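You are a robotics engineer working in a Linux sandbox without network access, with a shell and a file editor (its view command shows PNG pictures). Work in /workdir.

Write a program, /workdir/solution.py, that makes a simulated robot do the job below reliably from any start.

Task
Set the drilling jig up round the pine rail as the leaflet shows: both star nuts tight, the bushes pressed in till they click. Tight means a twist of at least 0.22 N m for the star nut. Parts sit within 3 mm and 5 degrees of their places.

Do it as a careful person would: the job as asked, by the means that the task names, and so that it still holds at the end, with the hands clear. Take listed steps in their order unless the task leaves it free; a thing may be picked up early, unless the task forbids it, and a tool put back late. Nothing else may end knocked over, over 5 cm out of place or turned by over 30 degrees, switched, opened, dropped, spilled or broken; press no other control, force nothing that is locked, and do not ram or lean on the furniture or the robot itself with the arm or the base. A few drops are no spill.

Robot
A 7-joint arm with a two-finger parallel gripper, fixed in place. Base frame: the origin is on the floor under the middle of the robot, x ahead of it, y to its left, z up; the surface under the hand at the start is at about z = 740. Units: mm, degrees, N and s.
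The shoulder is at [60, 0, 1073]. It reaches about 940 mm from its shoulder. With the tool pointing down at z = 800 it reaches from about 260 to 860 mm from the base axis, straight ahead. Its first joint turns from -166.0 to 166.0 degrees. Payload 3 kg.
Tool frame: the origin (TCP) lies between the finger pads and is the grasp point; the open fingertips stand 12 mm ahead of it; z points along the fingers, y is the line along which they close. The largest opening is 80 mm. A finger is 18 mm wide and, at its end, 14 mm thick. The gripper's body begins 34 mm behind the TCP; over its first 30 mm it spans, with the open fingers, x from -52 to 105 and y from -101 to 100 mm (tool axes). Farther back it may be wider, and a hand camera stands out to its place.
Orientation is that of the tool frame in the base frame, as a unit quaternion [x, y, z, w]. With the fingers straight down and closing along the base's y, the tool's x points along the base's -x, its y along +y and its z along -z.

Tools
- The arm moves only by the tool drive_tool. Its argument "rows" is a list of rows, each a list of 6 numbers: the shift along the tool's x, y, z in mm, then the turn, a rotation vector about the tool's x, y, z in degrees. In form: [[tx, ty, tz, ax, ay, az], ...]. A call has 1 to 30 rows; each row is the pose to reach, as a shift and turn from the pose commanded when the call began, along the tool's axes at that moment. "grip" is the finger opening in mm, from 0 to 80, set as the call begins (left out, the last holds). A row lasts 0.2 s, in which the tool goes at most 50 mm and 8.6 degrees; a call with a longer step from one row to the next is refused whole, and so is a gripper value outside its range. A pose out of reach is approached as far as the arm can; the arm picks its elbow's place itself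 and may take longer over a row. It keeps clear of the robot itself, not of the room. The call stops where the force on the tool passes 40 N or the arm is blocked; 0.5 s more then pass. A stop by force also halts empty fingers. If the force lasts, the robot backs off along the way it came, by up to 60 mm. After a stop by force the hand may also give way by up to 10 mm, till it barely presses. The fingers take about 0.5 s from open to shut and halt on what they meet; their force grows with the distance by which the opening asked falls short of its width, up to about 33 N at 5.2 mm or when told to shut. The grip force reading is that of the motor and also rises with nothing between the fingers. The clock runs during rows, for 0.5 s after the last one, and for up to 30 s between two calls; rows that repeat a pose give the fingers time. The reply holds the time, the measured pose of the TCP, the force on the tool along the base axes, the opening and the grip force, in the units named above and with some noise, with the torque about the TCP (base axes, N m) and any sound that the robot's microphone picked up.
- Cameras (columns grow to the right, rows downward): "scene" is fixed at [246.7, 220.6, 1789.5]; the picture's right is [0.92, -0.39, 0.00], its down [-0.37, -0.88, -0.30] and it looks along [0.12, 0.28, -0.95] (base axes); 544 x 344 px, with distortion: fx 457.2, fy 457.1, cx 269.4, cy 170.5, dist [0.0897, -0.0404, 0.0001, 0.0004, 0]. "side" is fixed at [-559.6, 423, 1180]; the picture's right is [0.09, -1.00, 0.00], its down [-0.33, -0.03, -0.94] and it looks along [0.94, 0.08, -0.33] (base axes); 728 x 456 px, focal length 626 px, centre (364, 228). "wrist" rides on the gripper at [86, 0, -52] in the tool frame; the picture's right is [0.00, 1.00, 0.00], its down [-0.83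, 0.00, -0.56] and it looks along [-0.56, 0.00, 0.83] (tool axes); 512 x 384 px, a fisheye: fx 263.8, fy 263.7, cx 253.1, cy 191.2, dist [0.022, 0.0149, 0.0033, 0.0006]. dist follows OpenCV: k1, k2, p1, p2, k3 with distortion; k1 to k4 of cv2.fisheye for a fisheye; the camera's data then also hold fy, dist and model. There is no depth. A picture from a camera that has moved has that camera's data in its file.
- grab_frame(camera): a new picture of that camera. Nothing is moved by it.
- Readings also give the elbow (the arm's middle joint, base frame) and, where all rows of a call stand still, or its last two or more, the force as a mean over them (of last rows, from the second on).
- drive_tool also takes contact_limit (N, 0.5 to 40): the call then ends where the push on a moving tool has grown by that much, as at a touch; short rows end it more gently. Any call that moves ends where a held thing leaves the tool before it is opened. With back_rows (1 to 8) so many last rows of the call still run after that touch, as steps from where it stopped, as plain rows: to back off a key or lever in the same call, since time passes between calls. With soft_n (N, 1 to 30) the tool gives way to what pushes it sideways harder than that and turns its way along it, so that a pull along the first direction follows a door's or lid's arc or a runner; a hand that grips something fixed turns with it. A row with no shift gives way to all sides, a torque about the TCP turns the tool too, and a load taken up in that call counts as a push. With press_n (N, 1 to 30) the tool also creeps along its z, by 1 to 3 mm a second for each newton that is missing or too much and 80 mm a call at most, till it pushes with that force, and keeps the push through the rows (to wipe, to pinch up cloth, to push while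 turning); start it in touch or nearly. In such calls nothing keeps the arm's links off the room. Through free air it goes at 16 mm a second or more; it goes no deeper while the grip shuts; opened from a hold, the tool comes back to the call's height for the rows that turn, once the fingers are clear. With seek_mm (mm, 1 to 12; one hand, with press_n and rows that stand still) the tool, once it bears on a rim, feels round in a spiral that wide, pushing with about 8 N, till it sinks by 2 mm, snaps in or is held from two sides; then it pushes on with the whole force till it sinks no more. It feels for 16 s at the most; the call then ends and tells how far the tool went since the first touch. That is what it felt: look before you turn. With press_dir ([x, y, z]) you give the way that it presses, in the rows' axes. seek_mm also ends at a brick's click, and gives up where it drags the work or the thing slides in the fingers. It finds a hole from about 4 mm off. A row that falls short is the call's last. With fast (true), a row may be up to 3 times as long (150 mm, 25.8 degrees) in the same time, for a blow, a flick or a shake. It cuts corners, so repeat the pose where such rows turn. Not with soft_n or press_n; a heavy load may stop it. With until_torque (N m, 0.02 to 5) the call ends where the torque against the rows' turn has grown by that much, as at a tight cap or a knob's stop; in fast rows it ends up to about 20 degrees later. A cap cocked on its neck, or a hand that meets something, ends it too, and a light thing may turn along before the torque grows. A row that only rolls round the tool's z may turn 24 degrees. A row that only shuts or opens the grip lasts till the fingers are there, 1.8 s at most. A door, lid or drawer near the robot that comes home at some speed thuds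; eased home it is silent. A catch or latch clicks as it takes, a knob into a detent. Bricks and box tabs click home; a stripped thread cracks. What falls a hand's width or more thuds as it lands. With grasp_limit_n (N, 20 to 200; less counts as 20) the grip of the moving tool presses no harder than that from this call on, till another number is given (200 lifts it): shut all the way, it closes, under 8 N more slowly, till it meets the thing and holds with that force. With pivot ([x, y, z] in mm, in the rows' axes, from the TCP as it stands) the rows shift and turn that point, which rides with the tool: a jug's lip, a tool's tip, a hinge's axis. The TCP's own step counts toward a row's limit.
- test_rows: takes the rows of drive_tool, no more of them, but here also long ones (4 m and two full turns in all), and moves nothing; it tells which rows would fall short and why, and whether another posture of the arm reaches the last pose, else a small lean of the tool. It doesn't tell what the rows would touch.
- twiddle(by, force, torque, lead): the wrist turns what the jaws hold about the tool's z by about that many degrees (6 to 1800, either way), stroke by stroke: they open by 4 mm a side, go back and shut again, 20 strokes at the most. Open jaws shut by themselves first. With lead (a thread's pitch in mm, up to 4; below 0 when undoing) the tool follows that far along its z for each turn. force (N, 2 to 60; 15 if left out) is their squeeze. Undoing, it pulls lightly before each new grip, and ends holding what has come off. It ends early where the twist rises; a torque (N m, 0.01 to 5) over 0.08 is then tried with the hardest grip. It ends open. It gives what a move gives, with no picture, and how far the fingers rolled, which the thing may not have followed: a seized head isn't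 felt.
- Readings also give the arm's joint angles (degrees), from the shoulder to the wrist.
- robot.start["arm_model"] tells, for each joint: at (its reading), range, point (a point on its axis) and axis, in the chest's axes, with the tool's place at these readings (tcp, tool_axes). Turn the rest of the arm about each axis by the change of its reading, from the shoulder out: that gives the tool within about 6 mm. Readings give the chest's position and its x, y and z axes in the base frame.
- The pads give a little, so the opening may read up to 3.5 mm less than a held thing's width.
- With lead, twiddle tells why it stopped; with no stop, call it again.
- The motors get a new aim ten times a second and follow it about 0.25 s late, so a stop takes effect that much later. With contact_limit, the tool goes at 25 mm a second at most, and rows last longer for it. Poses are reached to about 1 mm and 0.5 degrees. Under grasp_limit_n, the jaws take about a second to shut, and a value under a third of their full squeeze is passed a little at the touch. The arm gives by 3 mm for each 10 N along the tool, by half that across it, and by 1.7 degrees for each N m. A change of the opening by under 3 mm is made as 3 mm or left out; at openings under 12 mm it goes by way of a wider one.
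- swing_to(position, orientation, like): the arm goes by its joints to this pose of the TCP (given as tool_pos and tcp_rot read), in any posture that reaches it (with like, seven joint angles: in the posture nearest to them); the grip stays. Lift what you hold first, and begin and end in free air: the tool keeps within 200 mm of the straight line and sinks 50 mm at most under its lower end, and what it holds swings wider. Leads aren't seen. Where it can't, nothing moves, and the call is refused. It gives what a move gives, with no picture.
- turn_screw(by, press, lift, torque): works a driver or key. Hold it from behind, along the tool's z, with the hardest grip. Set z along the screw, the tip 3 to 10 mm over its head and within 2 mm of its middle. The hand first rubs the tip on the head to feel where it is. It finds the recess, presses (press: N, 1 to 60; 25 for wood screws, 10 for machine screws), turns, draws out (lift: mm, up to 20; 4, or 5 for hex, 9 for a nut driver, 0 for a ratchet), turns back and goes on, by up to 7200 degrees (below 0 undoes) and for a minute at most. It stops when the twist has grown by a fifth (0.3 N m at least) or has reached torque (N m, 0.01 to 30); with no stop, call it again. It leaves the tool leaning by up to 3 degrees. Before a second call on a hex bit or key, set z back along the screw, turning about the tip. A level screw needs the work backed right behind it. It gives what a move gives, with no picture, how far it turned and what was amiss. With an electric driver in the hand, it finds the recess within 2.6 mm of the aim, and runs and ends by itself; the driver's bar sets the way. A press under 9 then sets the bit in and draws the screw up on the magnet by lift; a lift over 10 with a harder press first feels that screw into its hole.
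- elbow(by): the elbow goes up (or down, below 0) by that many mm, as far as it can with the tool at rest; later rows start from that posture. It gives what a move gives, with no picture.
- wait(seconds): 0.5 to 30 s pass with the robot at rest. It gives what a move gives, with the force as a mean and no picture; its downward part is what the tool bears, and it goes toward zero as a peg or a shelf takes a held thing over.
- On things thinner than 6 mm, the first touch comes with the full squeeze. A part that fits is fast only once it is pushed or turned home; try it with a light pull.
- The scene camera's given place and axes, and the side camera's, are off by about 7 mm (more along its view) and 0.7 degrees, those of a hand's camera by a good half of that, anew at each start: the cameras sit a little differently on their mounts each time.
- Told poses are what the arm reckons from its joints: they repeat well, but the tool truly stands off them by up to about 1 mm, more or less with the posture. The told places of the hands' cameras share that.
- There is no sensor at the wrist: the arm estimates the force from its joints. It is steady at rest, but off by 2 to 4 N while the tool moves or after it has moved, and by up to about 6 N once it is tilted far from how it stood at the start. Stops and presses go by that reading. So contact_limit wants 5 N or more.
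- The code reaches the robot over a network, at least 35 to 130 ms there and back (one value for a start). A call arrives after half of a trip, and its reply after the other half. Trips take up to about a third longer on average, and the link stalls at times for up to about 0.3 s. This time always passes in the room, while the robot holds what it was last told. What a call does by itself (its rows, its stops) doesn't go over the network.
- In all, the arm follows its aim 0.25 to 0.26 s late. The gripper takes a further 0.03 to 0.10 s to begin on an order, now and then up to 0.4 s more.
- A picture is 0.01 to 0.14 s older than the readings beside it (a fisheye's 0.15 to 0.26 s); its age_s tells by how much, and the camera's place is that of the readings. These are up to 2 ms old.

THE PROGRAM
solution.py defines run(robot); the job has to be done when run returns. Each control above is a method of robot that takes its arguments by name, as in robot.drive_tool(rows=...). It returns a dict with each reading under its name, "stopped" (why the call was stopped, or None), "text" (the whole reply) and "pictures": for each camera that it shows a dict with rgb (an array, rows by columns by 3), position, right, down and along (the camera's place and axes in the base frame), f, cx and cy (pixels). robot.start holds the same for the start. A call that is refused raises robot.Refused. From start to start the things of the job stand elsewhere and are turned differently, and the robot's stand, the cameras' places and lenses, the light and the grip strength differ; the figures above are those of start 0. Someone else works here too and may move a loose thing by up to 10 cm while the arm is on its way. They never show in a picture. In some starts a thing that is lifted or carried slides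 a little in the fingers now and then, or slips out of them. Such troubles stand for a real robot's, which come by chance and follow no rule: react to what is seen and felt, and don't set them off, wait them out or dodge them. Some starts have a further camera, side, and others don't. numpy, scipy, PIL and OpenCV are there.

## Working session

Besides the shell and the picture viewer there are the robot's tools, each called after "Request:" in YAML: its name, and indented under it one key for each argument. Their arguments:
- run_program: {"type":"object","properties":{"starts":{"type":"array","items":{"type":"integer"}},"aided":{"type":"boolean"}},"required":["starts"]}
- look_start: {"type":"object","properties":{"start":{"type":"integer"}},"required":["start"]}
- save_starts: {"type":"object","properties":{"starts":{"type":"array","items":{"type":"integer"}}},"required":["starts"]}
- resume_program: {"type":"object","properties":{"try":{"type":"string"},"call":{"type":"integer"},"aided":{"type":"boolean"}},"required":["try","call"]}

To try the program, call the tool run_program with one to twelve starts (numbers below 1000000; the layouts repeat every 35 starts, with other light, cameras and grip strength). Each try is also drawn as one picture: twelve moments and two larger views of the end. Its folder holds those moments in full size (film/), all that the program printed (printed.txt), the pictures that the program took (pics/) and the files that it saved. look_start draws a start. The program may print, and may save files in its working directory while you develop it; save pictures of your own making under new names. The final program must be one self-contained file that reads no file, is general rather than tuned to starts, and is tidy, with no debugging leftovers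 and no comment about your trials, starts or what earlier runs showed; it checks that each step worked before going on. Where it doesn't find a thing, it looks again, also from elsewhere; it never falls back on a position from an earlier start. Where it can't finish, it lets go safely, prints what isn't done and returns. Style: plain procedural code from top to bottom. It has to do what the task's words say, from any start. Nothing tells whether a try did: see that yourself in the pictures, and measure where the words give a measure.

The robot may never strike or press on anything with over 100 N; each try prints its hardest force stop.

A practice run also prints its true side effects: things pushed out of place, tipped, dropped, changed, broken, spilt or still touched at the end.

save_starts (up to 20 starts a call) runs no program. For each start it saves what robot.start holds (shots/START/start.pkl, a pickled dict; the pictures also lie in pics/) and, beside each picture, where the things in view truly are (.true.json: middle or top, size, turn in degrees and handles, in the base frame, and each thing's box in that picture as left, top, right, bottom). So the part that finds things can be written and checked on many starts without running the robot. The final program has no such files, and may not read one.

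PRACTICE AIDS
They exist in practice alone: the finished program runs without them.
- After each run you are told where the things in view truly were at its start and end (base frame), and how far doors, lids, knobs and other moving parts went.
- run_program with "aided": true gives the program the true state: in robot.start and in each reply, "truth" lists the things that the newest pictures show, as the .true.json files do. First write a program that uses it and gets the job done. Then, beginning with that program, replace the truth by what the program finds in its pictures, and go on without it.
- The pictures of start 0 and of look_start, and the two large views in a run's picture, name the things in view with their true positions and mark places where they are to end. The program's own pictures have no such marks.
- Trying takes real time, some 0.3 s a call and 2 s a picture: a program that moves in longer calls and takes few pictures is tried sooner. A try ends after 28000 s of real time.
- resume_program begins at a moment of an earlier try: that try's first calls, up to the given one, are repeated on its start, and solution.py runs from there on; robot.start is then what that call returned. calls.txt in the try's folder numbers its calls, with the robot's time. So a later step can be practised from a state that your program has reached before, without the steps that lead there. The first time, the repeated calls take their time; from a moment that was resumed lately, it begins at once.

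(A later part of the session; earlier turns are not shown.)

```bash
cd /workdir && cat src/e_move.py src/g_survey.py
```

```text
# ---------------------------------------------------------------- the arm

STRETCHED = 33.0  # the least bend of the elbow that is planned with


def hand_pose(stance):
    """The tool's pose for a stance: x, y, z, the camera's heading, the fingers' lean that way, and their roll."""
    return pose(stance[:3], (0, 0, stance[3])) @ pose(turn=(stance[5], 0, 0)) @ pose(turn=(0, 180 - stance[4], 0))


def stance_of(tool):
    heading, roll = bearing(tool[:3, 1]) - 90, np.degrees(np.arcsin(np.clip(tool[2, 1], -1, 1)))
    along = (pose(turn=(-roll, 0, 0)) @ pose(turn=(0, 0, -heading)) @ tool)[:3, 2]
    return np.r_[tool[:3, 3], heading, np.degrees(np.arctan2(along[0], -along[2])), roll]


def raised(stance, rise):
    return stance + np.array([0, 0, rise, 0, 0, 0])


def here(world):
    return stance_of(world['tool'])


def azimuth(world, place):
    return bearing(np.asarray(place)[:2] - world['shoulder'][:2])


def radius(world, place):
    return np.linalg.norm(np.asarray(place)[..., :2] - world['shoulder'][:2], axis=-1)


def twist(world, stance):
    """The heading counted from the arm's direction, in the turn that the last joint can make."""
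    return wrap(stance[3] - azimuth(world, stance) - 45) + 45


def arm_chain(world, angles):
    """The tool's pose, and the points and axes of the joints, at these joint angles."""
    model, frame, points, axes = world['arm'], world['chest'], [], []
    for point, axis, change in zip(model['point'], model['axis'], np.asarray(angles) - model['at']):
        points.append(carry(frame, point))
        axes.append(frame[:3, :3] @ axis)
        link = pose(turn=np.multiply(axis, change))
        link[:3, 3] = point - link[:3, :3] @ point
        frame = frame @ link
    tool = pose(model['tcp'])
    tool[:3, :3] = np.transpose(model['tool_axes'])
    return frame @ tool, np.array(points), np.array(axes)


def posture(world, stance):
    """Joint angles that reach a stance with the elbow up and room to spare, or None."""
    goal = hand_pose(stance)
    aside = np.radians(twist(world, stance))
    angles = np.array([azimuth(world, stance), 35, 0, 100, 0, 45 - stance[4] * np.cos(aside), -np.degrees(aside)])
    free = [0, 1, 3, 4, 5, 6]
    for count in range(25):
        tool, points, axes = arm_chain(world, angles)
        miss = np.r_[goal[:3, 3] - tool[:3, 3], 300 * cv2.Rodrigues(goal[:3, :3] @ tool[:3, :3].T)[0].ravel()]
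        if np.linalg.norm(miss) < 0.5:
            low, high = np.transpose(world['arm']['range'])
            inside = np.all(angles > low + 5) and np.all(angles < high - 5) and abs(angles[4]) < 110
            return angles if inside else None
        if count > 7 and angles[3] == STRETCHED:
            return None
        slopes = np.c_[np.cross(axes, tool[:3, 3] - points), 300 * axes][free].T
        step = np.degrees(np.linalg.solve(slopes.T @ slopes + 30 * np.eye(6), slopes.T @ miss))
        angles[free] += step * min(1, 20 / np.abs(step).max())
        angles[3] = max(angles[3], STRETCHED)
    return None


def note(world, reply):
    """Keeps a reply's readings."""
    tool = pose(reply['tool_pos'])
    tool[:3, :3] = Rotation.from_quat(reply['tcp_rot']).as_matrix()
    world.update(reading=reply, tool=world['origin'] @ tool, opening=reply['gripper_width'])
    world['heard'] += ' ' + str(reply.get('heard', ''))
    return reply


def drive(world, poses, **options):
    """One call of the arm through these poses of the tool."""
    back = inverse(world['tool'])
    rows = [[round(float(value), 3) for value in np.r_[(back @ goal)[:3, 3], turn_of(back @ goal)]] for goal in poses]
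    return note(world, world['robot'].drive_tool(rows=rows, **options))


def stand(world, rows=2, **options):
    return drive(world, [world['tool']] * rows, **options)


def leg(world, start, end, pace):
    """The stances on a straight line to an end, a row apart."""
    change = end - start
    change[3] = wrap(azimuth(world, end) - azimuth(world, start)) + twist(world, end) - twist(world, start)
    count = int(max(np.linalg.norm(change[:3]) / pace, np.abs(change[3:]).sum() / 7)) + 1
    return [start + change * (k + 1) / count for k in range(count)]


def glide(world, stances, pace=35, **options):
    """Moves through stances on straight lines, easing into each. Tells whether the tool got there."""
    path = [here(world)]
    for stance in stances:
        path += leg(world, path[-1], stance, pace)
        path.insert(-1, 0.7 * path[-1] + 0.3 * path[-2])
    path = path[1:] + path[-1:]
    for first in range(0, len(path), 30):
        poses = [hand_pose(stance) for stance in path[first:first + 30]]
        if drive(world, poses, **options)['stopped'] or gap(world, poses[-1]) > 20:
            return False
    return gap(world, poses[-1]) < 4


def gap(world, goal):
    """How far the tool stands from a pose, a degree counting as a millimetre."""
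    miss = inverse(world['tool']) @ goal
    return max(np.linalg.norm(miss[:3, 3]), np.linalg.norm(turn_of(miss)))


def tidy_elbow(world, most=15):
    """Brings the elbow back over the line from shoulder to wrist, where it has wandered off to a side."""
    wrist = arm_chain(world, world['reading']['joint angles'])[1][5] - world['shoulder']
    elbow = carry(world['origin'], world['reading']['elbow']) - world['shoulder']
    side = unit(np.cross(wrist, [0, 0, 1]))
    if abs(np.degrees(np.arctan2(elbow @ side, elbow @ unit(np.cross(side, wrist))))) > most:
        note(world, world['robot'].elbow(by=150))


def look(world):
    """A settled picture of the hand camera."""
    picture = world['robot'].grab_frame(camera='wrist')['pictures']['wrist']
    return make_view(world, picture, world['opening'])


def rebase(world, frame, views=()):
    """Makes a pose the frame that everything is reckoned in from now on."""
    for keeper, key in [(world, 'origin'), (world, 'chest'), (world, 'tool')] + [(view, 'tool') for view in views]:
        keeper[key] = inverse(frame) @ keeper[key]
    world['shoulder'] = carry(world['chest'], world['arm']['point'][1])


def begin(robot):
    """What the program knows of the robot and the room, filled in as it goes."""
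    start = robot.start
    picture = start['pictures']['wrist']
    world = {'robot': robot, 'arm': {key: np.array(value, float) for key, value in start['arm_model'].items()},
             'origin': np.eye(4), 'chest': pose(start['chest position']), 'heard': '',
             'lens': {key: picture[key] for key in ('f', 'fy', 'cx', 'cy', 'dist')},
             'fixed': [], 'fitted': [], 'loose': [], 'held': None, 'dropped': set(), 'recent': [], 'felt': []}
    world['chest'][:3, :3] = np.transpose(start['chest axes'])
    world['rays'] = pixel_rays(world['lens'], picture['rgb'].shape)
    note(world, start)
    world['mount'] = world['told_mount'] = inverse(world['tool']) @ told_camera(picture)
    rebase(world, pose((0, 0, TABLE_HEIGHT)))
    return world


# ---------------------------------------------------------------- finding the jig, the leaflet and the parts

SURVEY = [(-290, -200), (-290, 30), (0, 30), (280, 30), (280, -200), (0, -200)]
CLOSE_UPS = [((0, -120, 180), 90, 0), ((-110, 0, 180), 10, 0), ((0, -20, 210), 90, -28),
             ((110, 0, 180), 170, 0), ((30, 110, 180), 250, 0)]
FINGER_PADS = [slab(0, s * 44.9, 18, 9, -5.8, 8.8) for s in SIDES]  # as they show at the widest opening
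WORK_HALF_LENGTH = 510.0  # the jig's parts are laid out within this distance of its middle


def camera_stance(world, place, heading, lean):
    """The stance that puts the camera at a place."""
    stance = np.array([0, 0, 0, heading, lean, 0.0])
    stance[:3] = place - carry(hand_pose(stance), world['mount'][:3, 3])
    return stance


def look_from(world, place, heading, leans):
    """A view from high up, looking as steeply down as the arm can."""
    stances = [camera_stance(world, place, heading, lean) for lean in leans]
    glide(world, [next((stance for stance in stances if posture(world, stance) is not None), stances[-1])], grip=80)
    tidy_elbow(world)
    return look(world)


def find_base(world):
    """Looks round the table for the jig's base, first where the room's camera aims, and reckons from it."""
    scene = carry(world['origin'], [world['robot'].start['pictures']['scene'][key] for key in ('position', 'along')])
    aim = on_level(scene[0], scene[0] + scene[1] - world['origin'][:3, 3], 0)
    first = float(np.clip(azimuth(world, aim), -100, 100))
    for direction in [d for d in first + np.array([0, -25, 25, 60, 100, -60, -100, -140, 140]) if abs(d) < 150]:
        ahead = bearing(world['chest'][:3, 0])
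        now = wrap(azimuth(world, here(world)) - ahead)
        arc = np.radians(ahead + np.linspace(now, direction, 2 + int(abs(direction - now) / 40))[1:])
        glide(world, [np.r_[world['shoulder'][:2] + 430 * np.array([np.cos(a), np.sin(a)]), 340, np.degrees(a), -15, 0]
                      for a in arc], grip=80)
        tidy_elbow(world)
        rebase(world, pose((*world['shoulder'][:2], 0), (0, 0, ahead + direction - 90)) @ pose((0, 580, 0)))
        view = look(world)
        colours, shown = from_above(world, view, log_colours(view))
        world['table'] = np.median(colours[shown & np.all(np.abs(GROUND) < (330, 200), axis=2)], axis=0)
        grey, shown = from_above(world, view, colour_masks(world, view)['grey'], DECK)
        score, frame = best_rectangle(shown * (2.0 * grey - 1), 300, 130, range(-88, 90, 3))
        if score > 0.65:
            rebase(world, frame)
            return True
    return False


def place_camera(world, fingers):
    """Finds where the camera sits on the hand, from where the open fingers show."""
    fits = []
    for start in itertools.product(range(-15, 16, 3), repeat=3):
        sight = (fingers, FINGER_PADS, lambda numbers: pose(-numbers - start), [])
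        numbers, share = fit_edges(world, [sight], [4, 4, 4], [4, 3, 2])
        fits.append((share, numbers + start))
    world['mount'] = pose(best_of(fits)) @ world['mount']


def calibrate(world, far, near):
    """Fits the base's pose and the camera's mount to views from all round. Tells how well they then agree."""
    image = np.median([view['image'] for view in far + near], axis=0).astype(np.float32)
    fingers = dict(far[0], image=image, tool=np.eye(4), grain=0.08 * np.median(image))
    place_camera(world, fingers)

    def remount(numbers):
        return inverse(pose(numbers[:3], numbers[3:6]))

    def base_from(tool):
        return lambda numbers: tool @ remount(numbers) @ inverse(tool) @ pose(numbers[6:9], (0, 0, numbers[9]))
    for views, shape, play, reaches in ((far, BASE[:1], (0.01, 0.01), [14, 10, 7, 5, 3]),
                                        (far + near, BASE[:1], (0.1, 0.5), [12, 8, 5, 3, 2]),
                                        (near, BASE, (3, 0.5), [3, 3, 2, 2, 2, 2])):
        sights = [(view, shape, base_from(view['tool']), hand_cover(view)) for view in views]
        sights += [(fingers, FINGER_PADS, remount, [])] * 8 * (shape is BASE)
        spread = np.r_[np.repeat(play, 3), 8, 8, 3, 2]
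        numbers, _ = fit_edges(world, sights, spread, reaches, 2 if shape is BASE else 4)
        world['mount'] = inverse(remount(numbers)) @ world['mount']
        rebase(world, pose(numbers[6:9], (0, 0, numbers[9])), far + near)
    return fit_edges(world, [(view, BASE, lambda _: np.eye(4), hand_cover(view)) for view in near], [1], [2])[1]


def table_edge(profile, steps):
    """The first place, going out along a profile of tints, where the table gives way to the floor."""
    profile = median_filter(np.maximum(profile, -0.005), 41, mode='nearest')
    rise = profile[4:] - profile[:-4]
    found = np.nonzero((rise > 0.025) & (np.abs(steps[2:-2]) > 200))[0]
    return steps[2 + found[0] + rise[found[0]:found[0] + 5].argmax()] if len(found) else steps[-1]


def chart_table(world, views):
    """Takes the table's colour, and maps its top, where that is bare, and where the jig's parts may lie."""
    x, y = GROUND[..., 0], GROUND[..., 1]
    around = (np.abs(x) < 400) & (np.abs(y + 50) < 220) & ((np.abs(x) > 200) | (y < -100))
    layers = [from_above(world, view, log_colours(view)) for view in views]
    world['table'] = np.median(np.vstack([colours[shown & around] for colours, shown in layers]), axis=0)
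    tint = np.min([np.where(shown, (colours - world['table']) @ COOL, 1) for colours, shown in layers], axis=0)
    across = np.median(tint[(y[:, 0] > -280) & (y[:, 0] < -80)], axis=0)
    along = np.median(tint[:, np.abs(x[0]) < 400], axis=1)
    left, right = (table_edge(across[s * x[0] > 0][::s], x[0][s * x[0] > 0][::s]) for s in SIDES)
    front = table_edge(along[y[:, 0] < 0][::-1], y[:, 0][y[:, 0] < 0][::-1])
    world['top'] = ((x > left + 8) & (x < right - 8) & (y > front + 8)).astype(np.uint8)
    bare = np.zeros_like(world['top'])
    for view in views:
        mask, shown = from_above(world, view, cv2.erode(colour_masks(world, view)['table'], disc(1)))
        bare |= mask & shown
    world['bare'] = cv2.morphologyEx(bare, cv2.MORPH_CLOSE, disc(1))
    world['ours'] = world['top'] & ((np.abs(x) < WORK_HALF_LENGTH) | (cv2.erode(world['bare'], disc(5)) > 0))


def find_leaflet(world, views):
    """The leaflet's pose, from the table that it hides and the edges of its paper."""
    behind = world['top'] * (GROUND[..., 1] > 160) * (GROUND[..., 1] < 400)
    foot = best_rectangle((1 - 2.0 * world['bare']) * behind, LEAFLET_WIDTH, 80, range(-24, 25, 2))[1]
    papers = []
    for view in views:
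        cool = np.clip((log_colours(view) - world['table']) @ COOL, -0.01, 0.08)
        papers.append(dict(view, image=np.dstack([600 * cool] * 3).astype(np.float32), grain=3))
    fits = []
    for aside in (0, -24, 24):
        def placing(numbers):
            turned = foot @ pose((aside + numbers[0], numbers[1] - 38, 0), (0, 0, numbers[2]))
            return turned @ pose(turn=(-LEAFLET_LEAN, 0, 0))
        sights = [(view, LEAFLET_FACE, placing, hand_cover(view)) for view in papers]
        numbers, share = fit_edges(world, sights, [15, 8, 3], [12, 8, 5, 3, 2, 2], 5)
        fits.append((share, placing(numbers)))
    return best_of(fits)


def survey(world):
    """Views of the whole table round the jig."""
    glide(world, [np.r_[here(world)[:2], max(here(world)[2], 250), here(world)[3:]]])
    return [look_from(world, (x, y, 330), 90, (-22, -12, 0, 10)) for x, y in SURVEY]


def take_stock(world):
    """Measures the jig, the camera's mount, the leaflet and the loose parts. Tells whether that worked."""
    world['mount'] = world['told_mount']
    if not find_base(world):
        return False
    far = survey(world)
    near = [look_from(world, place, heading, (lean, 0)) for place, heading, lean in CLOSE_UPS]
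    if calibrate(world, far, near) < 0.75:
        return False
    chart_table(world, far)
    world['fixed'] = [(BASE[:1], np.eye(4), 'deck'), (BASE[1:] + TABS, np.eye(4), 'grey'),
                      (RACKS, np.eye(4), 'table'), (LEAFLET, find_leaflet(world, far), 'print')]
    for view in far + near:
        take_in(world, view)
    return True
```

```bash
cd /workdir && cat src/f_sight.py
```

```text
# ---------------------------------------------------------------- seeing what lies on the table

CORNER, EXTENT, CELL = np.array([-700, -480]), np.array([1400, 1000]), 4
GROUND = np.dstack(np.meshgrid(*[np.arange(c, c + e, CELL, dtype=float) for c, e in zip(CORNER, EXTENT)]))
COOL = np.array([-0.45, -0.44, 0.89])  # weighs the logarithms of red, green and blue into a bluish tint


def disc(reach):
    return cv2.getStructuringElement(cv2.MORPH_ELLIPSE, (2 * reach + 1, 2 * reach + 1))


def read_map(chart, points, cell=1):
    """A map's values under these points."""
    index = np.clip((points[..., :2] - CORNER) / cell + 0.5, 0, np.array(chart.shape[::-1]) - 1).astype(int)
    return chart[index[..., 1], index[..., 0]]


def clearances(heights, points):
    """How far these points stand over a map of heights."""
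    return points[..., 2] - read_map(heights, points)


def solids(world, but=None):
    """The shape, pose and colour of all that is known to stand on the table."""
    parts = [thing for thing in world['fitted'] + world['loose'] if thing is not but]
    return world['fixed'] + [(PARTS[t['kind']]['shape'], t['pose'], PARTS[t['kind']]['colour']) for t in parts]


def relief(known):
    """A map, at a millimetre a cell, of how high these solids stand."""
    heights = np.zeros(EXTENT[::-1], np.float32)
    for shape, frame, _ in known:
        for piece in shape:
            if piece.get('hole'):
                continue
            piece = dict(piece, radius=piece['radius'] + piece['lobes']) if 'lobes' in piece else piece
            points = carry(frame, shape_points([piece]))[:, :2] - CORNER
            low, high = np.clip([points.min(0) - 3, points.max(0) + 4], 0, EXTENT).astype(int)
            x, y = np.meshgrid(np.arange(low[0], high[0]), np.arange(low[1], high[1]))
            eye = np.r_[(low + high) / 2 + CORNER, 1e6]
            tops = 1e6 * (1 - entry([piece], frame, eye, np.dstack([x + CORNER[0], y + CORNER[1], 0 * x])))
            heights[y, x] = np.maximum(heights[y, x], tops)
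    return heights


def log_colours(view):
    return np.log(cv2.GaussianBlur(view['image'], (0, 0), 0.9) + 4)


def clear_pixels(world, view):
    """The pixels of a view that lie in the lens's circle and past the fingers."""
    if 'clear' not in view:
        rows, columns = view['image'].shape[:2]
        hidden = entry(finger_shape(view['opening']), np.eye(4), world['mount'][:3, 3],
                       carry(world['mount'], world['rays']), 1.0) < np.inf
        view['clear'] = in_frame(view, np.dstack(np.meshgrid(np.arange(columns), np.arange(rows))), 0) & ~hidden
    return view['clear']


def colour_masks(world, view):
    """Sorts a view's pixels by how their colour differs from the table's."""
    if 'masks' not in view:
        change = log_colours(view) - world['table']
        red, blue, light = change[..., 0] - change[..., 1], change[..., 2] - change[..., 1], change.max(2)
        cool, warm, dark = change @ COOL, 0.55 * red - 0.83 * blue, light < -0.9
        masks = {'red': (red > 0.5) & (light > -1.2),
                 'yellow': (blue < -0.36) & (blue < -1.5 * red) & (light > -1.3),
                 'blue': (cool > 0.45) & (light > -1.2),
                 'black': dark & (red < 0.5) & (cool < 0.45) | (light < -1.3),
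                 'wood': (warm > 0.065) & (blue > -0.36) & (red < 0.3) & ~dark,
                 'grey': (cool > 0.055) & (cool < 0.45) & ~dark,
                 'steel': (cool > 0.095) & (cool < 0.4) & ~dark,
                 'table': (cool < 0.045) & (warm < 0.06) & (np.abs(red) < 0.07) & (light > -0.6)}
        clear = clear_pixels(world, view)
        view['masks'] = {name: cv2.morphologyEx((mask & clear).astype(np.uint8), cv2.MORPH_OPEN, disc(1))
                         for name, mask in masks.items()}
    return view['masks']


def from_above(world, view, image, height=0.0):
    """An image of a view, laid out on a level at this height, and which cells of that level the view shows."""
    points = np.dstack([GROUND, np.full(GROUND.shape[:2], height)])
    pixels = project(world['lens'], carry(inverse(camera_of(world, view)), points))
    clear = sample(clear_pixels(world, view).astype(np.uint8), pixels, cv2.INTER_NEAREST) > 0
    return sample(image, pixels, cv2.INTER_NEAREST), clear & in_frame(view, pixels, 1)


def best_rectangle(evidence, length, width, yaws):
    """Where on a map a rectangle is best filled and its surround emptiest: a score up to 1, and the pose."""
    steps = np.arange(-70, 71) * CELL
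    best = (-1.0, np.eye(4))
    for yaw in yaws:
        local = np.dstack(np.meshgrid(steps, steps)) @ pose(turn=(0, 0, yaw))[:2, :2]
        beyond = (np.abs(local) - (length / 2, width / 2)).max(2)
        inside, around = beyond < 0, (beyond >= 0) & (beyond < 24)
        kernel = inside / inside.sum() - around / around.sum()
        scores = cv2.filter2D(evidence.astype(np.float32), -1, kernel / 2, borderType=cv2.BORDER_CONSTANT)
        if scores.max() > best[0]:
            best = (scores.max(), pose((*GROUND.reshape(-1, 2)[scores.argmax()], 0), (0, 0, yaw)))
    return best


def covers_of(view, known):
    return hand_cover(view) + [(shape, frame) for shape, frame, _ in known]


def box_round(world, view, kind, frame, margin):
    """The corners of the box that a part fills in a view, with a margin in pixels."""
    pixels = project(world['lens'], carry(inverse(camera_of(world, view)) @ frame, POINTS[kind]))
    return np.array([pixels.min(0) - margin, pixels.max(0) + margin])


def patch_of(world, view, box, known, alike=()):
    """Pixels on a grid over a box, a point on the ray of each, and how far along that ray a thing can show.

    Nothing can be made out in front of solids whose colour is alike.
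    """
    rows, columns = view['image'].shape[:2]
    step = 1 + int(np.sqrt(np.prod(box[1] - box[0])) / 55)
    low, high = np.maximum(box[0], 0).astype(int), np.minimum(box[1], (columns, rows)).astype(int)
    pixels = np.s_[low[1]:max(high[1], low[1]):step, low[0]:max(high[0], low[0]):step]
    camera = camera_of(world, view)
    points = carry(camera, world['rays'][pixels])
    sight = np.where(clear_pixels(world, view)[pixels], 1e4, 0)
    for shape, frame, tint in known:
        depth = entry(shape, frame, camera[:3, 3], points, 1.5 if tint in alike else 0)
        sight = np.where(depth < np.inf, 0, sight) if tint in alike else np.minimum(sight, depth + 3)
    return pixels, points, sight


def blends(colour):
    """The colours that a part of this colour is lost against."""
    return (colour, 'print', 'deck') if colour == 'grey' else (colour, 'print')


def on_level(eye, points, height):
    """Where the lines from an eye through points meet a level."""
    return eye + (points - eye) * (height - eye[2]) / np.minimum(points[..., 2:] - eye[2], -1e-3)


def blobs(world, view, mask, alike):
    """The patches of a mask that lie over the table and that no fixed solid of a colour alike explains."""
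    camera = camera_of(world, view)
    where = np.nonzero(mask)
    points = carry(camera, world['rays'][where])
    keep = read_map(world['top'], on_level(camera[:3, 3], points, DECK), CELL) > 0
    for shape, frame, tint in solids(dict(world, loose=[])):
        if tint in alike:
            keep[keep] = entry(shape, frame, camera[:3, 3], points[keep], 1.5) == np.inf
    mask = np.zeros_like(mask)
    mask[where] = keep
    mask = cv2.morphologyEx(mask, cv2.MORPH_OPEN, disc(1))
    return [cv2.drawContours(np.zeros_like(mask), [outline], 0, 1, cv2.FILLED)
            for outline in cv2.findContours(mask, cv2.RETR_EXTERNAL, cv2.CHAIN_APPROX_SIMPLE)[0]
            if cv2.contourArea(outline) > 40]


def overlap(kind, frame, eye, points, sight, blob):
    """How well a part's silhouette and a blob agree, and the silhouette."""
    shown = entry(PARTS[kind]['shape'], frame, eye, points) < sight
    return (shown & blob).sum() / max((shown | blob).sum(), 1), shown


def guesses(kind, eye, points, sight, blob, heights):
    """The ways in which a part could lie and make this blob, each with its overlap."""
    for level in np.unique(np.rint(read_map(heights, on_level(eye, points[blob], 30)).tolist() + [0])):
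        if level > 60:
            break
        for rest in PARTS[kind]['rests']:
            half = middle(kind, resting(kind, rest, 0, (0, 0, 0)))[2]
            spots = on_level(eye, points, level + half)[..., :2]
            centre = spots[blob].mean(0)
            spread, axes = np.linalg.eigh(np.cov(spots[blob].T))
            if not 0.35 < 3.5 * np.sqrt(spread[1]) / SIZE[kind].max() < 2.5:
                continue
            if kind in ROUND and rest % 180 == 0:
                yaws = (0, 20, 40) if kind == 'nut' else (0,)
            else:
                yaws = bearing(axes[:, 1]) + np.arange(0, 360 if kind in HEADED else 180, 22.5)
            for yaw in yaws[:1] if kind in LONG else yaws:
                place = centre.copy()
                for _ in range(3):
                    frame = resting(kind, rest, yaw, (*place, level))
                    score, shown = overlap(kind, frame, eye, points, sight, blob)
                    if score < 0.2:
                        break
                    place += centre - spots[shown].mean(0)
                under = read_map(heights, carry(frame, POINTS[kind] * (0.8, 0.8, 1)))
                if np.any(np.abs(under - level) < 1.5) and np.mean(under > level + 1.5) < 0.25:
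                    yield score, kind, frame


def tumbled_guesses(kind, eye, points, sight, blob):
    """The ways in which a part could lean on something and make this blob, each with its overlap."""
    rays = unit(points - eye)
    aim = unit(rays[blob].mean(0))
    along = bearing(np.linalg.eigh(np.cov(on_level(eye, points[blob], 30)[:, :2].T))[1][:, 1])
    if kind in ROUND:
        turns = range(0, 360, 24), [0], range(15, 180 if kind in HEADED else 91, 15)
    elif kind in LONG:
        turns = along + np.array([-6, 0, 6]), range(-24, 25, 8), range(-75, 91, 15)
    else:
        turns = along + np.arange(0, 180, 30), range(-80, 81, 20), range(-60, 91, 30)
    for yaw, pitch, roll in itertools.product(*turns):
        frame = pose(turn=(0, 0, yaw)) @ pose(turn=(0, pitch, 0)) @ pose(turn=(roll, 0, 0))
        line = on_level(eye, eye + aim, 45) - eye
        for _ in range(4):
            frame[:3, 3] += eye + line - middle(kind, frame)
            score, shown = overlap(kind, frame, eye, points, sight, blob)
            if score < 0.15:
                break
            reach = np.linalg.norm(line) * np.sqrt(shown.sum() / blob.sum())
            line = reach * unit(unit(line) + aim - unit(rays[shown].mean(0)))
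        if -5 < lowest(kind, frame) < STUD_TOP:
            yield score, kind, frame


def part_in_sight(world, view, kind, frame, known, alike=()):
    """The share of a part that lies in a view, is not hidden and does not blend with what is behind it."""
    camera = camera_of(world, view)
    points = carry(frame, POINTS[kind])
    shown = in_frame(view, project(world['lens'], carry(inverse(camera), points)), 3)
    shown &= entry(*hand_cover(view)[0], camera[:3, 3], points, 1.5) > 1
    for shape, cover_frame, tint in known:
        depth = entry(shape, cover_frame, camera[:3, 3], points, -1.0)
        shown &= depth > (1e3 if tint in alike and tint != 'print' else 0.99)
    return shown.mean()


def refine(world, views, kind, frame, known, free):
    """Lays a guess on the edges of views, keeping it level unless it is free. Returns the pose and the share met."""
    spread = [4, 4, 4, 10, 10, 12] if free else [4, 4, 12]
    step = 0.8 + np.linalg.norm(middle(kind, frame) - camera_of(world, views[-1])[:3, 3]) / 250

    def placing(numbers):
        return nudged(kind, frame, *(np.split(numbers, 2) if free else (np.r_[numbers[:2], 0], (0, 0, numbers[2]))))
    sights = [(view, PARTS[kind]['shape'], placing, covers_of(view, known)) for view in views]
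    numbers, share = fit_edges(world, sights, spread, [8, 5, 5, 3, 2, 2] if free else [5, 3, 2, 2], step)
    return placing(numbers), share


def explain(world, view, mask, kinds, known, heights, alike):
    """The part that best explains a blob, with its pose, a score up to 1, its distance and its share in sight."""
    eye = camera_of(world, view)[:3, 3]
    left, top, wide, high = cv2.boundingRect(mask)
    box = np.array([[left, top], [left + wide, top + high]]) + np.outer(SIDES, [4 + 0.4 * max(wide, high)] * 2)
    pixels, points, sight = patch_of(world, view, box, known, alike)
    blob = mask[pixels] > 0
    if blob.sum() < 12:
        return None
    lying = [option for kind in kinds for option in guesses(kind, eye, points, sight, blob, heights)]
    earlier = [(overlap(thing['kind'], thing['pose'], eye, points, sight, blob)[0] + 0.03, thing['kind'], thing['pose'])
               for thing in world['loose'] if thing['kind'] in kinds]
    lying = sorted(lying + earlier, key=lambda option: -option[0])
    slid = [(score, kind, frame @ pose((along, 0, 0))) for score, kind, frame in lying[:1] if kind in LONG
            for along in (-12, -8, -4, 4, 8, 12)]
    options = [option + (False,) for option in lying[:4] + [o for o in lying if o[2][2, 2] > 0.95][:1] + slid
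               if option[0] > max(0.45, lying[0][0] - 0.2)]
    for kind in world['dropped'] & set(kinds):
        if read_map(heights, on_level(eye, points, 15)).any():
            leaning = sorted(tumbled_guesses(kind, eye, points, sight, blob), key=lambda option: -option[0])
            options += [option + (True,) for option in leaning[:10] + earlier + lying[:2] if option[0] > 0.45]
    things = []
    for _, kind, frame, free in options:
        frame, share = refine(world, world['recent'] if kind in world['dropped'] else [view], kind, frame, known, free)
        score = 0.55 * overlap(kind, frame, eye, points, sight, blob)[0] + 0.45 * share + 0.02 * (frame[2, 2] > 0.95)
        if free:
            score -= 0.03 + max(0, np.mean(clearances(heights, carry(frame, POINTS[kind])) < -3) - 0.05)
        if kind == 'sleeve' and frame[2, 2] < 0.95:
            score -= max(0, 0.4 - (colour_share(world, view, kind, frame, known, 'steel') or 0))
        things.append({'kind': kind, 'pose': frame, 'score': score,
                       'distance': np.linalg.norm(middle(kind, frame) - eye),
                       'shown': part_in_sight(world, view, kind, frame, known, alike)})
    return max(things, key=lambda thing: thing['score'], default=None)


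def sleeve_on_deck(world, view, known, heights):
    """The likeliest sleeve on the deck, which is as grey as it is, going by the edges that nothing else explains."""
    camera, covers = camera_of(world, view), covers_of(view, known)
    slopes = np.dstack(np.gradient(log_colours(view).mean(2))[::-1]) * colour_masks(world, view)['grey'][..., None]
    for shape, frame, _ in known:
        for pixel in seen_edges(world, view, shape, frame, covers, 1.0)[1]:
            cv2.circle(slopes, tuple(int(value) for value in pixel + 0.5), 3, (0, 0), cv2.FILLED)
    shifts = np.array(list(itertools.product(np.arange(-12, 13, 1.5), np.arange(-12, 13, 1.5), [0])))
    options = []
    for x, y, turn in itertools.product(range(-138, 139, 25), range(-50, 51, 25), range(-15, 180, 15)):
        frame = resting('sleeve', 90 * (turn >= 0), max(turn, 0), (x, y, DECK))
        points, _, normals, _ = seen_edges(world, view, PARTS['sleeve']['shape'], frame, hand_cover(view), 3)
        if len(points) > 25 and np.linalg.norm(frame[:3, 3] - camera[:3, 3]) < 300:
            placed = carry(frame, points) + shifts[:, None]
            slope = sample(slopes, project(world['lens'], carry(inverse(camera), placed)))
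            across, along = (np.abs(np.sum(slope * way, 2)) for way in (normals, normals[:, ::-1] * (1, -1)))
            scores = np.clip((across - 2 * along) / 0.015, -1, 1) - (clearances(heights, placed) < -2)
            options.append((scores.mean(1).max(), pose(shifts[scores.mean(1).argmax()]) @ frame))
    things = []
    for score, frame in sorted(options, key=lambda option: -option[0])[:3]:
        frame, share = refine(world, world['recent'], 'sleeve', frame, known, False)
        things.append({'kind': 'sleeve', 'pose': frame, 'score': min(share, 1.4 * score),
                       'distance': np.linalg.norm(middle('sleeve', frame) - camera[:3, 3]),
                       'shown': part_in_sight(world, view, 'sleeve', frame, known)})
    return best_of([(thing['score'], thing) for thing in things if thing['score'] > 0.76])


def missing(world, kind):
    return PARTS[kind]['count'] - sum(thing['kind'] == kind for thing in world['fitted'])


def place_of(thing):
    return middle(thing['kind'], thing['pose'])


def by_jig(thing, margin):
    """Whether a part lies over the base, or within a margin of it."""
    return np.all(np.abs(carry(thing['pose'], POINTS[thing['kind']])[:, :2]) < BASE[0]['half'] + margin, axis=1).any()


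def same_part(one, other):
    length, width, _ = SIZE[one['kind']]
    return (PARTS[one['kind']]['colour'] == PARTS[other['kind']]['colour']
            and np.linalg.norm(place_of(one) - place_of(other)) < 0.7 * width + 0.2 * length)


def spot(world, view):
    """The loose parts that a view shows."""
    wanted = [kind for kind in PARTS if missing(world, kind)]
    found = []
    for colour in sorted({PARTS[kind]['colour'] for kind in wanted}):
        kinds = [kind for kind in wanted if PARTS[kind]['colour'] == colour]
        sure = [thing for thing in world['loose'] if thing['kind'] not in kinds and thing['score'] > 0.85]
        known = solids(dict(world, loose=sure))
        heights = relief(known)
        found += [explain(world, view, blob, kinds, known, heights, blends(colour))
                  for name in (('grey', 'steel') if colour == 'grey' else (colour,))
                  for blob in blobs(world, view, colour_masks(world, view)[name], blends(colour))]
        if colour == 'grey' and 'sleeve' in world['dropped']:
            found.append(sleeve_on_deck(world, view, known, heights))
    found = [thing for thing in found if thing and thing['score'] > 0.62 and thing['shown'] > 0.5
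             and read_map(world['ours'], place_of(thing), CELL)]
    return [thing for thing in found if thing is max((t for t in found if same_part(t, thing)), key=merit)]


def merit(thing):
    """How far a sighting can be trusted."""
    return thing['score'] + 0.2 * thing['shown'] - thing['distance'] / 2000


def colour_share(world, view, kind, frame, known, colour=None):
    """How much of a part at this pose shows the part's colour, or None where little of it is in sight."""
    camera = camera_of(world, view)
    if part_in_sight(world, view, kind, frame, known) < 0.5:
        return None
    pixels, points, sight = patch_of(world, view, box_round(world, view, kind, frame, 1), known)
    depth = entry(PARTS[kind]['shape'], frame, camera[:3, 3], points)
    if np.sum(depth < sight) < max(20, 0.5 * np.sum(depth < np.inf)):
        return None
    return colour_masks(world, view)[colour or PARTS[kind]['colour']][pixels][depth < sight].mean()


def forget(world, thing):
    world['loose'] = [other for other in world['loose'] if other is not thing]


def candidates(world, kind):
    return sorted((thing for thing in world['loose'] if thing['kind'] == kind), key=merit, reverse=True)


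def take_in(world, view):
    """Brings the list of loose parts up to date with a view. Returns the parts that the view shows."""
    world['recent'] = world['recent'][-2:] + [view]
    for thing in world['loose']:
        share = colour_share(world, view, thing['kind'], thing['pose'], solids(world, thing))
        if share is not None and share < (0.1 if thing['kind'] == 'sleeve' else 0.3):
            forget(world, thing)
    seen = []
    for new in spot(world, view):
        same = [thing for thing in world['loose'] if same_part(thing, new)]
        lead = 0.3 if new['distance'] < 220 else 0.03
        best = max(same + [new], key=lambda thing: merit(thing) + lead * (thing is new))
        for thing in same:
            forget(world, thing)
        world['loose'].append(best)
        seen.append(best)
    for kind in PARTS:
        for thing in candidates(world, kind)[missing(world, kind):]:
            if thing['score'] < 0.85 or not missing(world, kind):
                forget(world, thing)
    return seen
```

```bash
cd /workdir && cat src/h_plan.py
```

```text
# ---------------------------------------------------------------- planning the hand's way

HOUSING = [slab(0, 0, 48, 202, -66, -44), slab(0, 0, 70, 206, -130, -62), slab(-32, 0, 44, 38, -75, -35),
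           slab(58, 0, 80, 38, -85, -48), slab(92, 0, 30, 38, -95, -58)]
LEANS = (0, 10, -10, 20, -20, 30, -30, 35, -38, -45)
HOVER = 60.0
EASY_REACH = 745.0  # within this distance of the shoulder the fingers can point straight down
RAIL_GRIP = 31.0  # the rail is held this far from its middle, so that the fingers pass between the stops
# Where along their length parts can be gripped. They are fitted with the first of these grips.
GRIP_PLACES = {'rail': (RAIL_GRIP, 0, -30, 60, -60), 'plate': (0, 30, -30), 'pad': (0, 7, -7)}


def hand_points(opening):
    """Points all over the hand, in the tool's frame."""
    clouds = []
    for piece in finger_shape(opening) + HOUSING:
        low, high = np.r_[piece['at'] - piece['half'], piece['low']], np.r_[piece['at'] + piece['half'], piece['high']]
        step = 4.5 if piece['high'] > -30 else 8
        grid = np.stack(np.meshgrid(*[np.linspace(a, b, 2 + int((b - a) / step)) for a, b in zip(low, high)]), -1)
        clouds.append(grid[np.any((grid == low) | (grid == high), axis=-1)])
    return np.vstack(clouds)


def clearance(heights, points):
    return clearances(heights, points).min()


def reachable(world, stance, heights):
    """Whether the arm reaches a stance with its wrist clear of everything."""
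    angles = posture(world, stance)
    if angles is None:
        return False
    _, joints, axes = arm_chain(world, angles)
    spine = joints[5] + np.outer(np.linspace(-50, 110, 5), axes[5])
    belly = np.array([(0, 0, -58), (40, 0, -42), (-40, 0, -42), (0, 40, -42), (0, -40, -42)])
    return clearance(heights, (spine[:, None] + belly).reshape(-1, 3)) > 3


def unexplained(world, heights):
    """A map of where the table has not been seen bare, though nothing is known to stand there."""
    return (cv2.erode(1 - world['bare'], disc(2)) > 0) & (cv2.dilate(heights, disc(12))[::CELL, ::CELL] == 0)


def holds(thing):
    """The ways to close the fingers on a part: heading, roll, width, grasp point, its slack, and if it fits so."""
    kind, frame = thing['kind'], thing['pose']
    part, upright = PARTS[kind], frame[2, 2] > 0.97
    point = carry(frame, (0, 0, part['hold'] if upright else part['waist']))
    if not upright:
        point[2] = max(point[2], lowest(kind, frame) + 15)
    if kind in ROUND and abs(frame[2, 2]) > 0.97:
        for heading in bearing(frame[:3, 0]) + np.arange(0, 360, 60 if kind == 'nut' else 15):
            yield heading, 0, SIZE[kind][1], point, 5, upright
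        return
    across = unit(np.cross(frame[:3, 2], (0, 0, 1))) if kind in ROUND else frame[:3, 0]
    for k, closing in enumerate((across, np.cross(frame[:3, 2], across), frame[:3, 2])):
        if abs(closing[2]) > 0.45 or SIZE[kind][k] > 60 or (kind in ROUND and k == 1):
            continue
        centred = point + closing * (closing @ (place_of(thing) - point))
        if upright:
            slack = 2.1 if kind in ('pad', 'plate') else 4.5
        else:
            top = point[2] if kind in ROUND and k == 0 else carry(frame, POINTS[kind])[:, 2].max()
            slack = max(top - centred[2] + (7 if kind in ROUND and k == 0 else 2), 2.1)
        for side in SIDES:
            heading, roll = bearing(side * closing) - 90, np.degrees(np.arcsin(side * closing[2]))
            back = -pose(turn=(0, 0, heading))[:3, 0]
            back = unit(frame[:3, 0] * (frame[:3, 0] @ back)) if kind in LONG else back
            shifts = GRIP_PLACES.get(kind, (0,))
            for shift in shifts:
                for extra in (0, 2, -2, 4, -4, 7, -7) if kind in LONG else (0,):
                    direct = upright and k == 1 and shift == shifts[0]
                    yield heading, roll + extra, SIZE[kind][k], centred + shift * back, slack, direct


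def righting(kind, held):
    """The lean of the hand at which a held part stands the right way up, as far as a lean can do that."""
    up = held[:3, 2]
    lean = np.degrees(np.arctan2(-up[0], -up[2]))
    return lean if kind in HEADED else wrap(lean, 180)


def rest_lean(kind, held, lean):
    """The lean to put a held part down with, and how many more regrasps it will need after that."""
    wanted = righting(kind, held)
    best = np.clip(wanted, min(LEANS), max(LEANS) - 3)
    if abs(held[1, 2]) < 0.5 and abs(wanted - best) < 20:
        return best, 0
    if abs(held[1, 2]) < 0.5 and abs(wrap(wanted - lean)) > 135:
        best = max((min(LEANS), max(LEANS) - 3), key=lambda end: abs(end - lean))
        return (best, 1) if abs(best - lean) > 65 else (lean, 2)
    return np.clip(lean, min(LEANS), max(LEANS) - 3), 1


def grasp_cost(world, kind, frame, stance, direct):
    """How unhandy a grasp is: leaning, askew, off the middle, far round, or calling for further grasps."""
    held, lean = inverse(hand_pose(stance)) @ frame, stance[4]
    askew = 0 if kind in ROUND else np.degrees(np.arccos(min(1, np.abs(held[1, :3]).max())))
    cost = (0.8 * abs(lean) * (frame[2, 2] > 0.97) + 9 * askew
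            + 0.3 * np.linalg.norm(stance[:2] - middle(kind, frame)[:2])
            + 0.05 * abs(twist(world, stance) - 30) + 0.1 * min(abs(wrap(stance[3] - here(world)[3])), 30))
    if direct:
        return cost
    put, regrasps = rest_lean(kind, held, lean)
    return cost + 100 + 80 * regrasps + (0.5 * abs(lean) if regrasps else abs(righting(kind, held) - put))


def plan_grasp(world, thing):
    """The handiest grasp of a part that the arm reaches and that touches nothing else."""
    kind = thing['kind']
    heights = relief(solids(world))
    others = relief(solids(world, thing))
    charts = {margin: np.maximum(heights, cv2.dilate(others, disc(margin))) for margin in (2, 7)}
    unknown = unexplained(world, heights)
    poses = [thing['pose']]
    if kind in ROUND and kind not in HEADED and thing['pose'][2, 2] < 0.97:
        poses.append(nudged(kind, thing['pose'], 0, 180 * thing['pose'][:3, 0]))
    options = []
    for frame, lean in itertools.product(poses, LEANS):
        for heading, roll, width, point, slack, direct in holds(dict(thing, pose=frame)):
            stance, direct = np.r_[point, heading, lean, roll], direct and lean == 0
            cost = grasp_cost(world, kind, frame, stance, direct)
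            options += [{'cost': cost + 3 * (18 - spare), 'stance': stance, 'pose': frame, 'margin': margin,
                         'opening': min(80, round(width + spare)), 'width': width, 'slack': slack, 'direct': direct}
                        for margin, spare in ((7, 18), (2, 10), (2, 7))]
    hands = {opening: hand_points(opening) for opening in {option['opening'] for option in options}}
    best = None
    for option in sorted(options, key=lambda option: option['cost']):
        if best and option['cost'] > best['cost']:
            break
        points = carry(hand_pose(option['stance']), hands[option['opening']])
        rise = max(0.0, 1 - clearance(charts[option['margin']], points))
        option['cost'] += 4 * rise + 150 * read_map(unknown, points, CELL).mean()
        option['stance'] = raised(option['stance'], rise)
        if rise < option['slack'] and (not best or option['cost'] < best['cost']) \
                and reachable(world, option['stance'], charts[7]):
            best = option
    return best


def rest_stances(world, lean):
    """The stances that put the held part down on bare table within easy reach, the handiest first."""
    kind, held = world['held']['kind'], world['held']['pose']
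    heights = cv2.dilate(relief(solids(world)), disc(10))
    crowded = cv2.dilate(heights[::CELL, ::CELL], disc(6)) > 0
    free = (cv2.erode(world['bare'] & world['top'], disc(9), borderValue=0) > 0) & ~crowded
    hand = hand_points(world['opening'] + 16)
    spots = GROUND[::5, ::5][free[::5, ::5] & (radius(world, GROUND[::5, ::5]) < EASY_REACH)]
    costs = np.abs(radius(world, spots) - 660) + 0.4 * np.linalg.norm(spots - here(world)[:2], axis=1)
    costs += 0.5 * np.maximum(spots[:, 1] - 100, 0) + np.maximum(np.abs(spots[:, 0]) - 360, 0)
    turns = (90, 60, 120, -90) if abs(held[1, 2]) > 0.7 else (0, 180, 30, -30, 150, 60, -60, 90, -90)
    for (least, most), turn in itertools.product(((0, 250), (250, np.inf)), turns):
        taken = []
        for place in [spots[k] for k in np.argsort(costs) if least <= costs[k] < most]:
            stance = np.r_[place, 0, azimuth(world, place) + turn, lean, 0]
            part, points = carry(hand_pose(stance) @ held, POINTS[kind]), carry(hand_pose(stance), hand)
            stance[2] = max(-part[:, 2].min(), 1 - points[:, 2].min())
            if all(np.linalg.norm(place - other) > 70 for other in taken) and read_map(free, part, CELL).all() \
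                    and clearance(heights, points + (0, 0, stance[2])) > 0.5 and reachable(world, stance, heights):
                taken.append(place)
                yield stance


def plan_rest(world, lean):
    """A stance that puts the held part down where the next grasp of it will do the most good, or None."""
    held, options = world['held'], []
    for stance in itertools.islice(rest_stances(world, lean), 12):
        frame = hand_pose(stance) @ held['pose']
        thing = {'kind': held['kind'], 'pose': pose((0, 0, -lowest(held['kind'], frame))) @ frame}
        grasp = plan_grasp(dict(world, loose=world['loose'] + [thing]), thing)
        if grasp and grasp['cost'] < (40 if abs(frame[2, 2]) > 0.9 else 175):
            return stance
        options.append((-grasp['cost'] if grasp else -np.inf, stance))
    return best_of(options)


def plan_slide(world, thing):
    """A stance with the shut fingertips on a part, and a shift that slides the part to where it can be gripped."""
    heights = relief(solids(world, thing))
    walls, unknown = cv2.dilate(heights, disc(4)), unexplained(world, relief(solids(world)))
    outline, hand = carry(thing['pose'], POINTS[thing['kind']]), hand_points(0)
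    top = np.r_[place_of(thing)[:2], outline[:, 2].max()]
    outward = azimuth(world, top)
    for distance, turn in itertools.product((45, 75, 110), (0, 30, -30, 60, -60, 90, -90, 135, -135, 180)):
        shift = -distance * pose(turn=(0, 0, outward + turn))[:3, 0]
        way = np.linspace(0, 1, 9)[:, None, None] * shift
        swept = (outline + way[2:]).reshape(-1, 3)
        moved = dict(thing, pose=pose(shift) @ thing['pose'])
        after = dict(world, loose=[moved if other is thing else other for other in world['loose']])
        if clearance(heights, swept) < -1.5 or read_map(unknown | (world['top'] == 0), swept, CELL).mean() > 0.02 \
                or plan_grasp(after, moved) is None:
            continue
        for lean, heading in itertools.product((0, 10, 20, 30, 38), outward + np.array([0, 25, -25, 55, -55, 90, -90])):
            stance = np.r_[0, 0, 0, heading, lean, 0.0]
            points = carry(hand_pose(stance), hand)
            stance[:3] = top - points[points[:, 2] < points[:, 2].min() + 0.5].mean(0)
            if clearance(walls, (points + stance[:3] + way).reshape(-1, 3)) > 3 \
                    and reachable(world, stance, walls) and reachable(world, stance + np.r_[shift, 0, 0, 0], walls):
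                return stance, shift
    return None


def travel(world, goal, grip=None):
    """Takes the hand, and what it holds, over all that stands in the way to a stance."""
    start = here(world)
    heights = cv2.dilate(relief(solids(world)), disc(12))
    points = hand_points(max(world['opening'], grip or 0))[::2]
    if world['held']:
        points = np.vstack([points, carry(world['held']['pose'], POINTS[world['held']['kind']])])
    routes = []
    for level in (0, 100, 120, 150, 190, 240, 300):
        ends = [raised(stance, max(0, level - stance[2])) for stance in (start, goal)]
        between = np.r_[(start[:2] + goal[:2]) * (0.35, 0) + (0, -60), max(ends[0][2], ends[1][2]), 120, 0, 0]
        routes += [(level, ends), (level + 75, [ends[0], between, ends[1]])]
    for _, route in sorted(routes, key=lambda item: item[0]):
        rows = [row for a, b in zip(route, route[1:]) for row in leg(world, a, b, 15)]
        if all(clearance(heights, carry(hand_pose(row), points)) > 12 for row in rows) \
                and all(reachable(world, row, heights) for row in rows[3:-2:5]):
            break
    route = [stance for stance, last in zip(route + [goal], [start] + route) if np.abs(stance - last).max() > 0.5]
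    arrived = glide(world, route or [goal], **({} if grip is None else {'grip': grip}))
    if not world['reading']['stopped']:
        tidy_elbow(world)
        arrived = arrived or glide(world, [goal])
    return arrived
```

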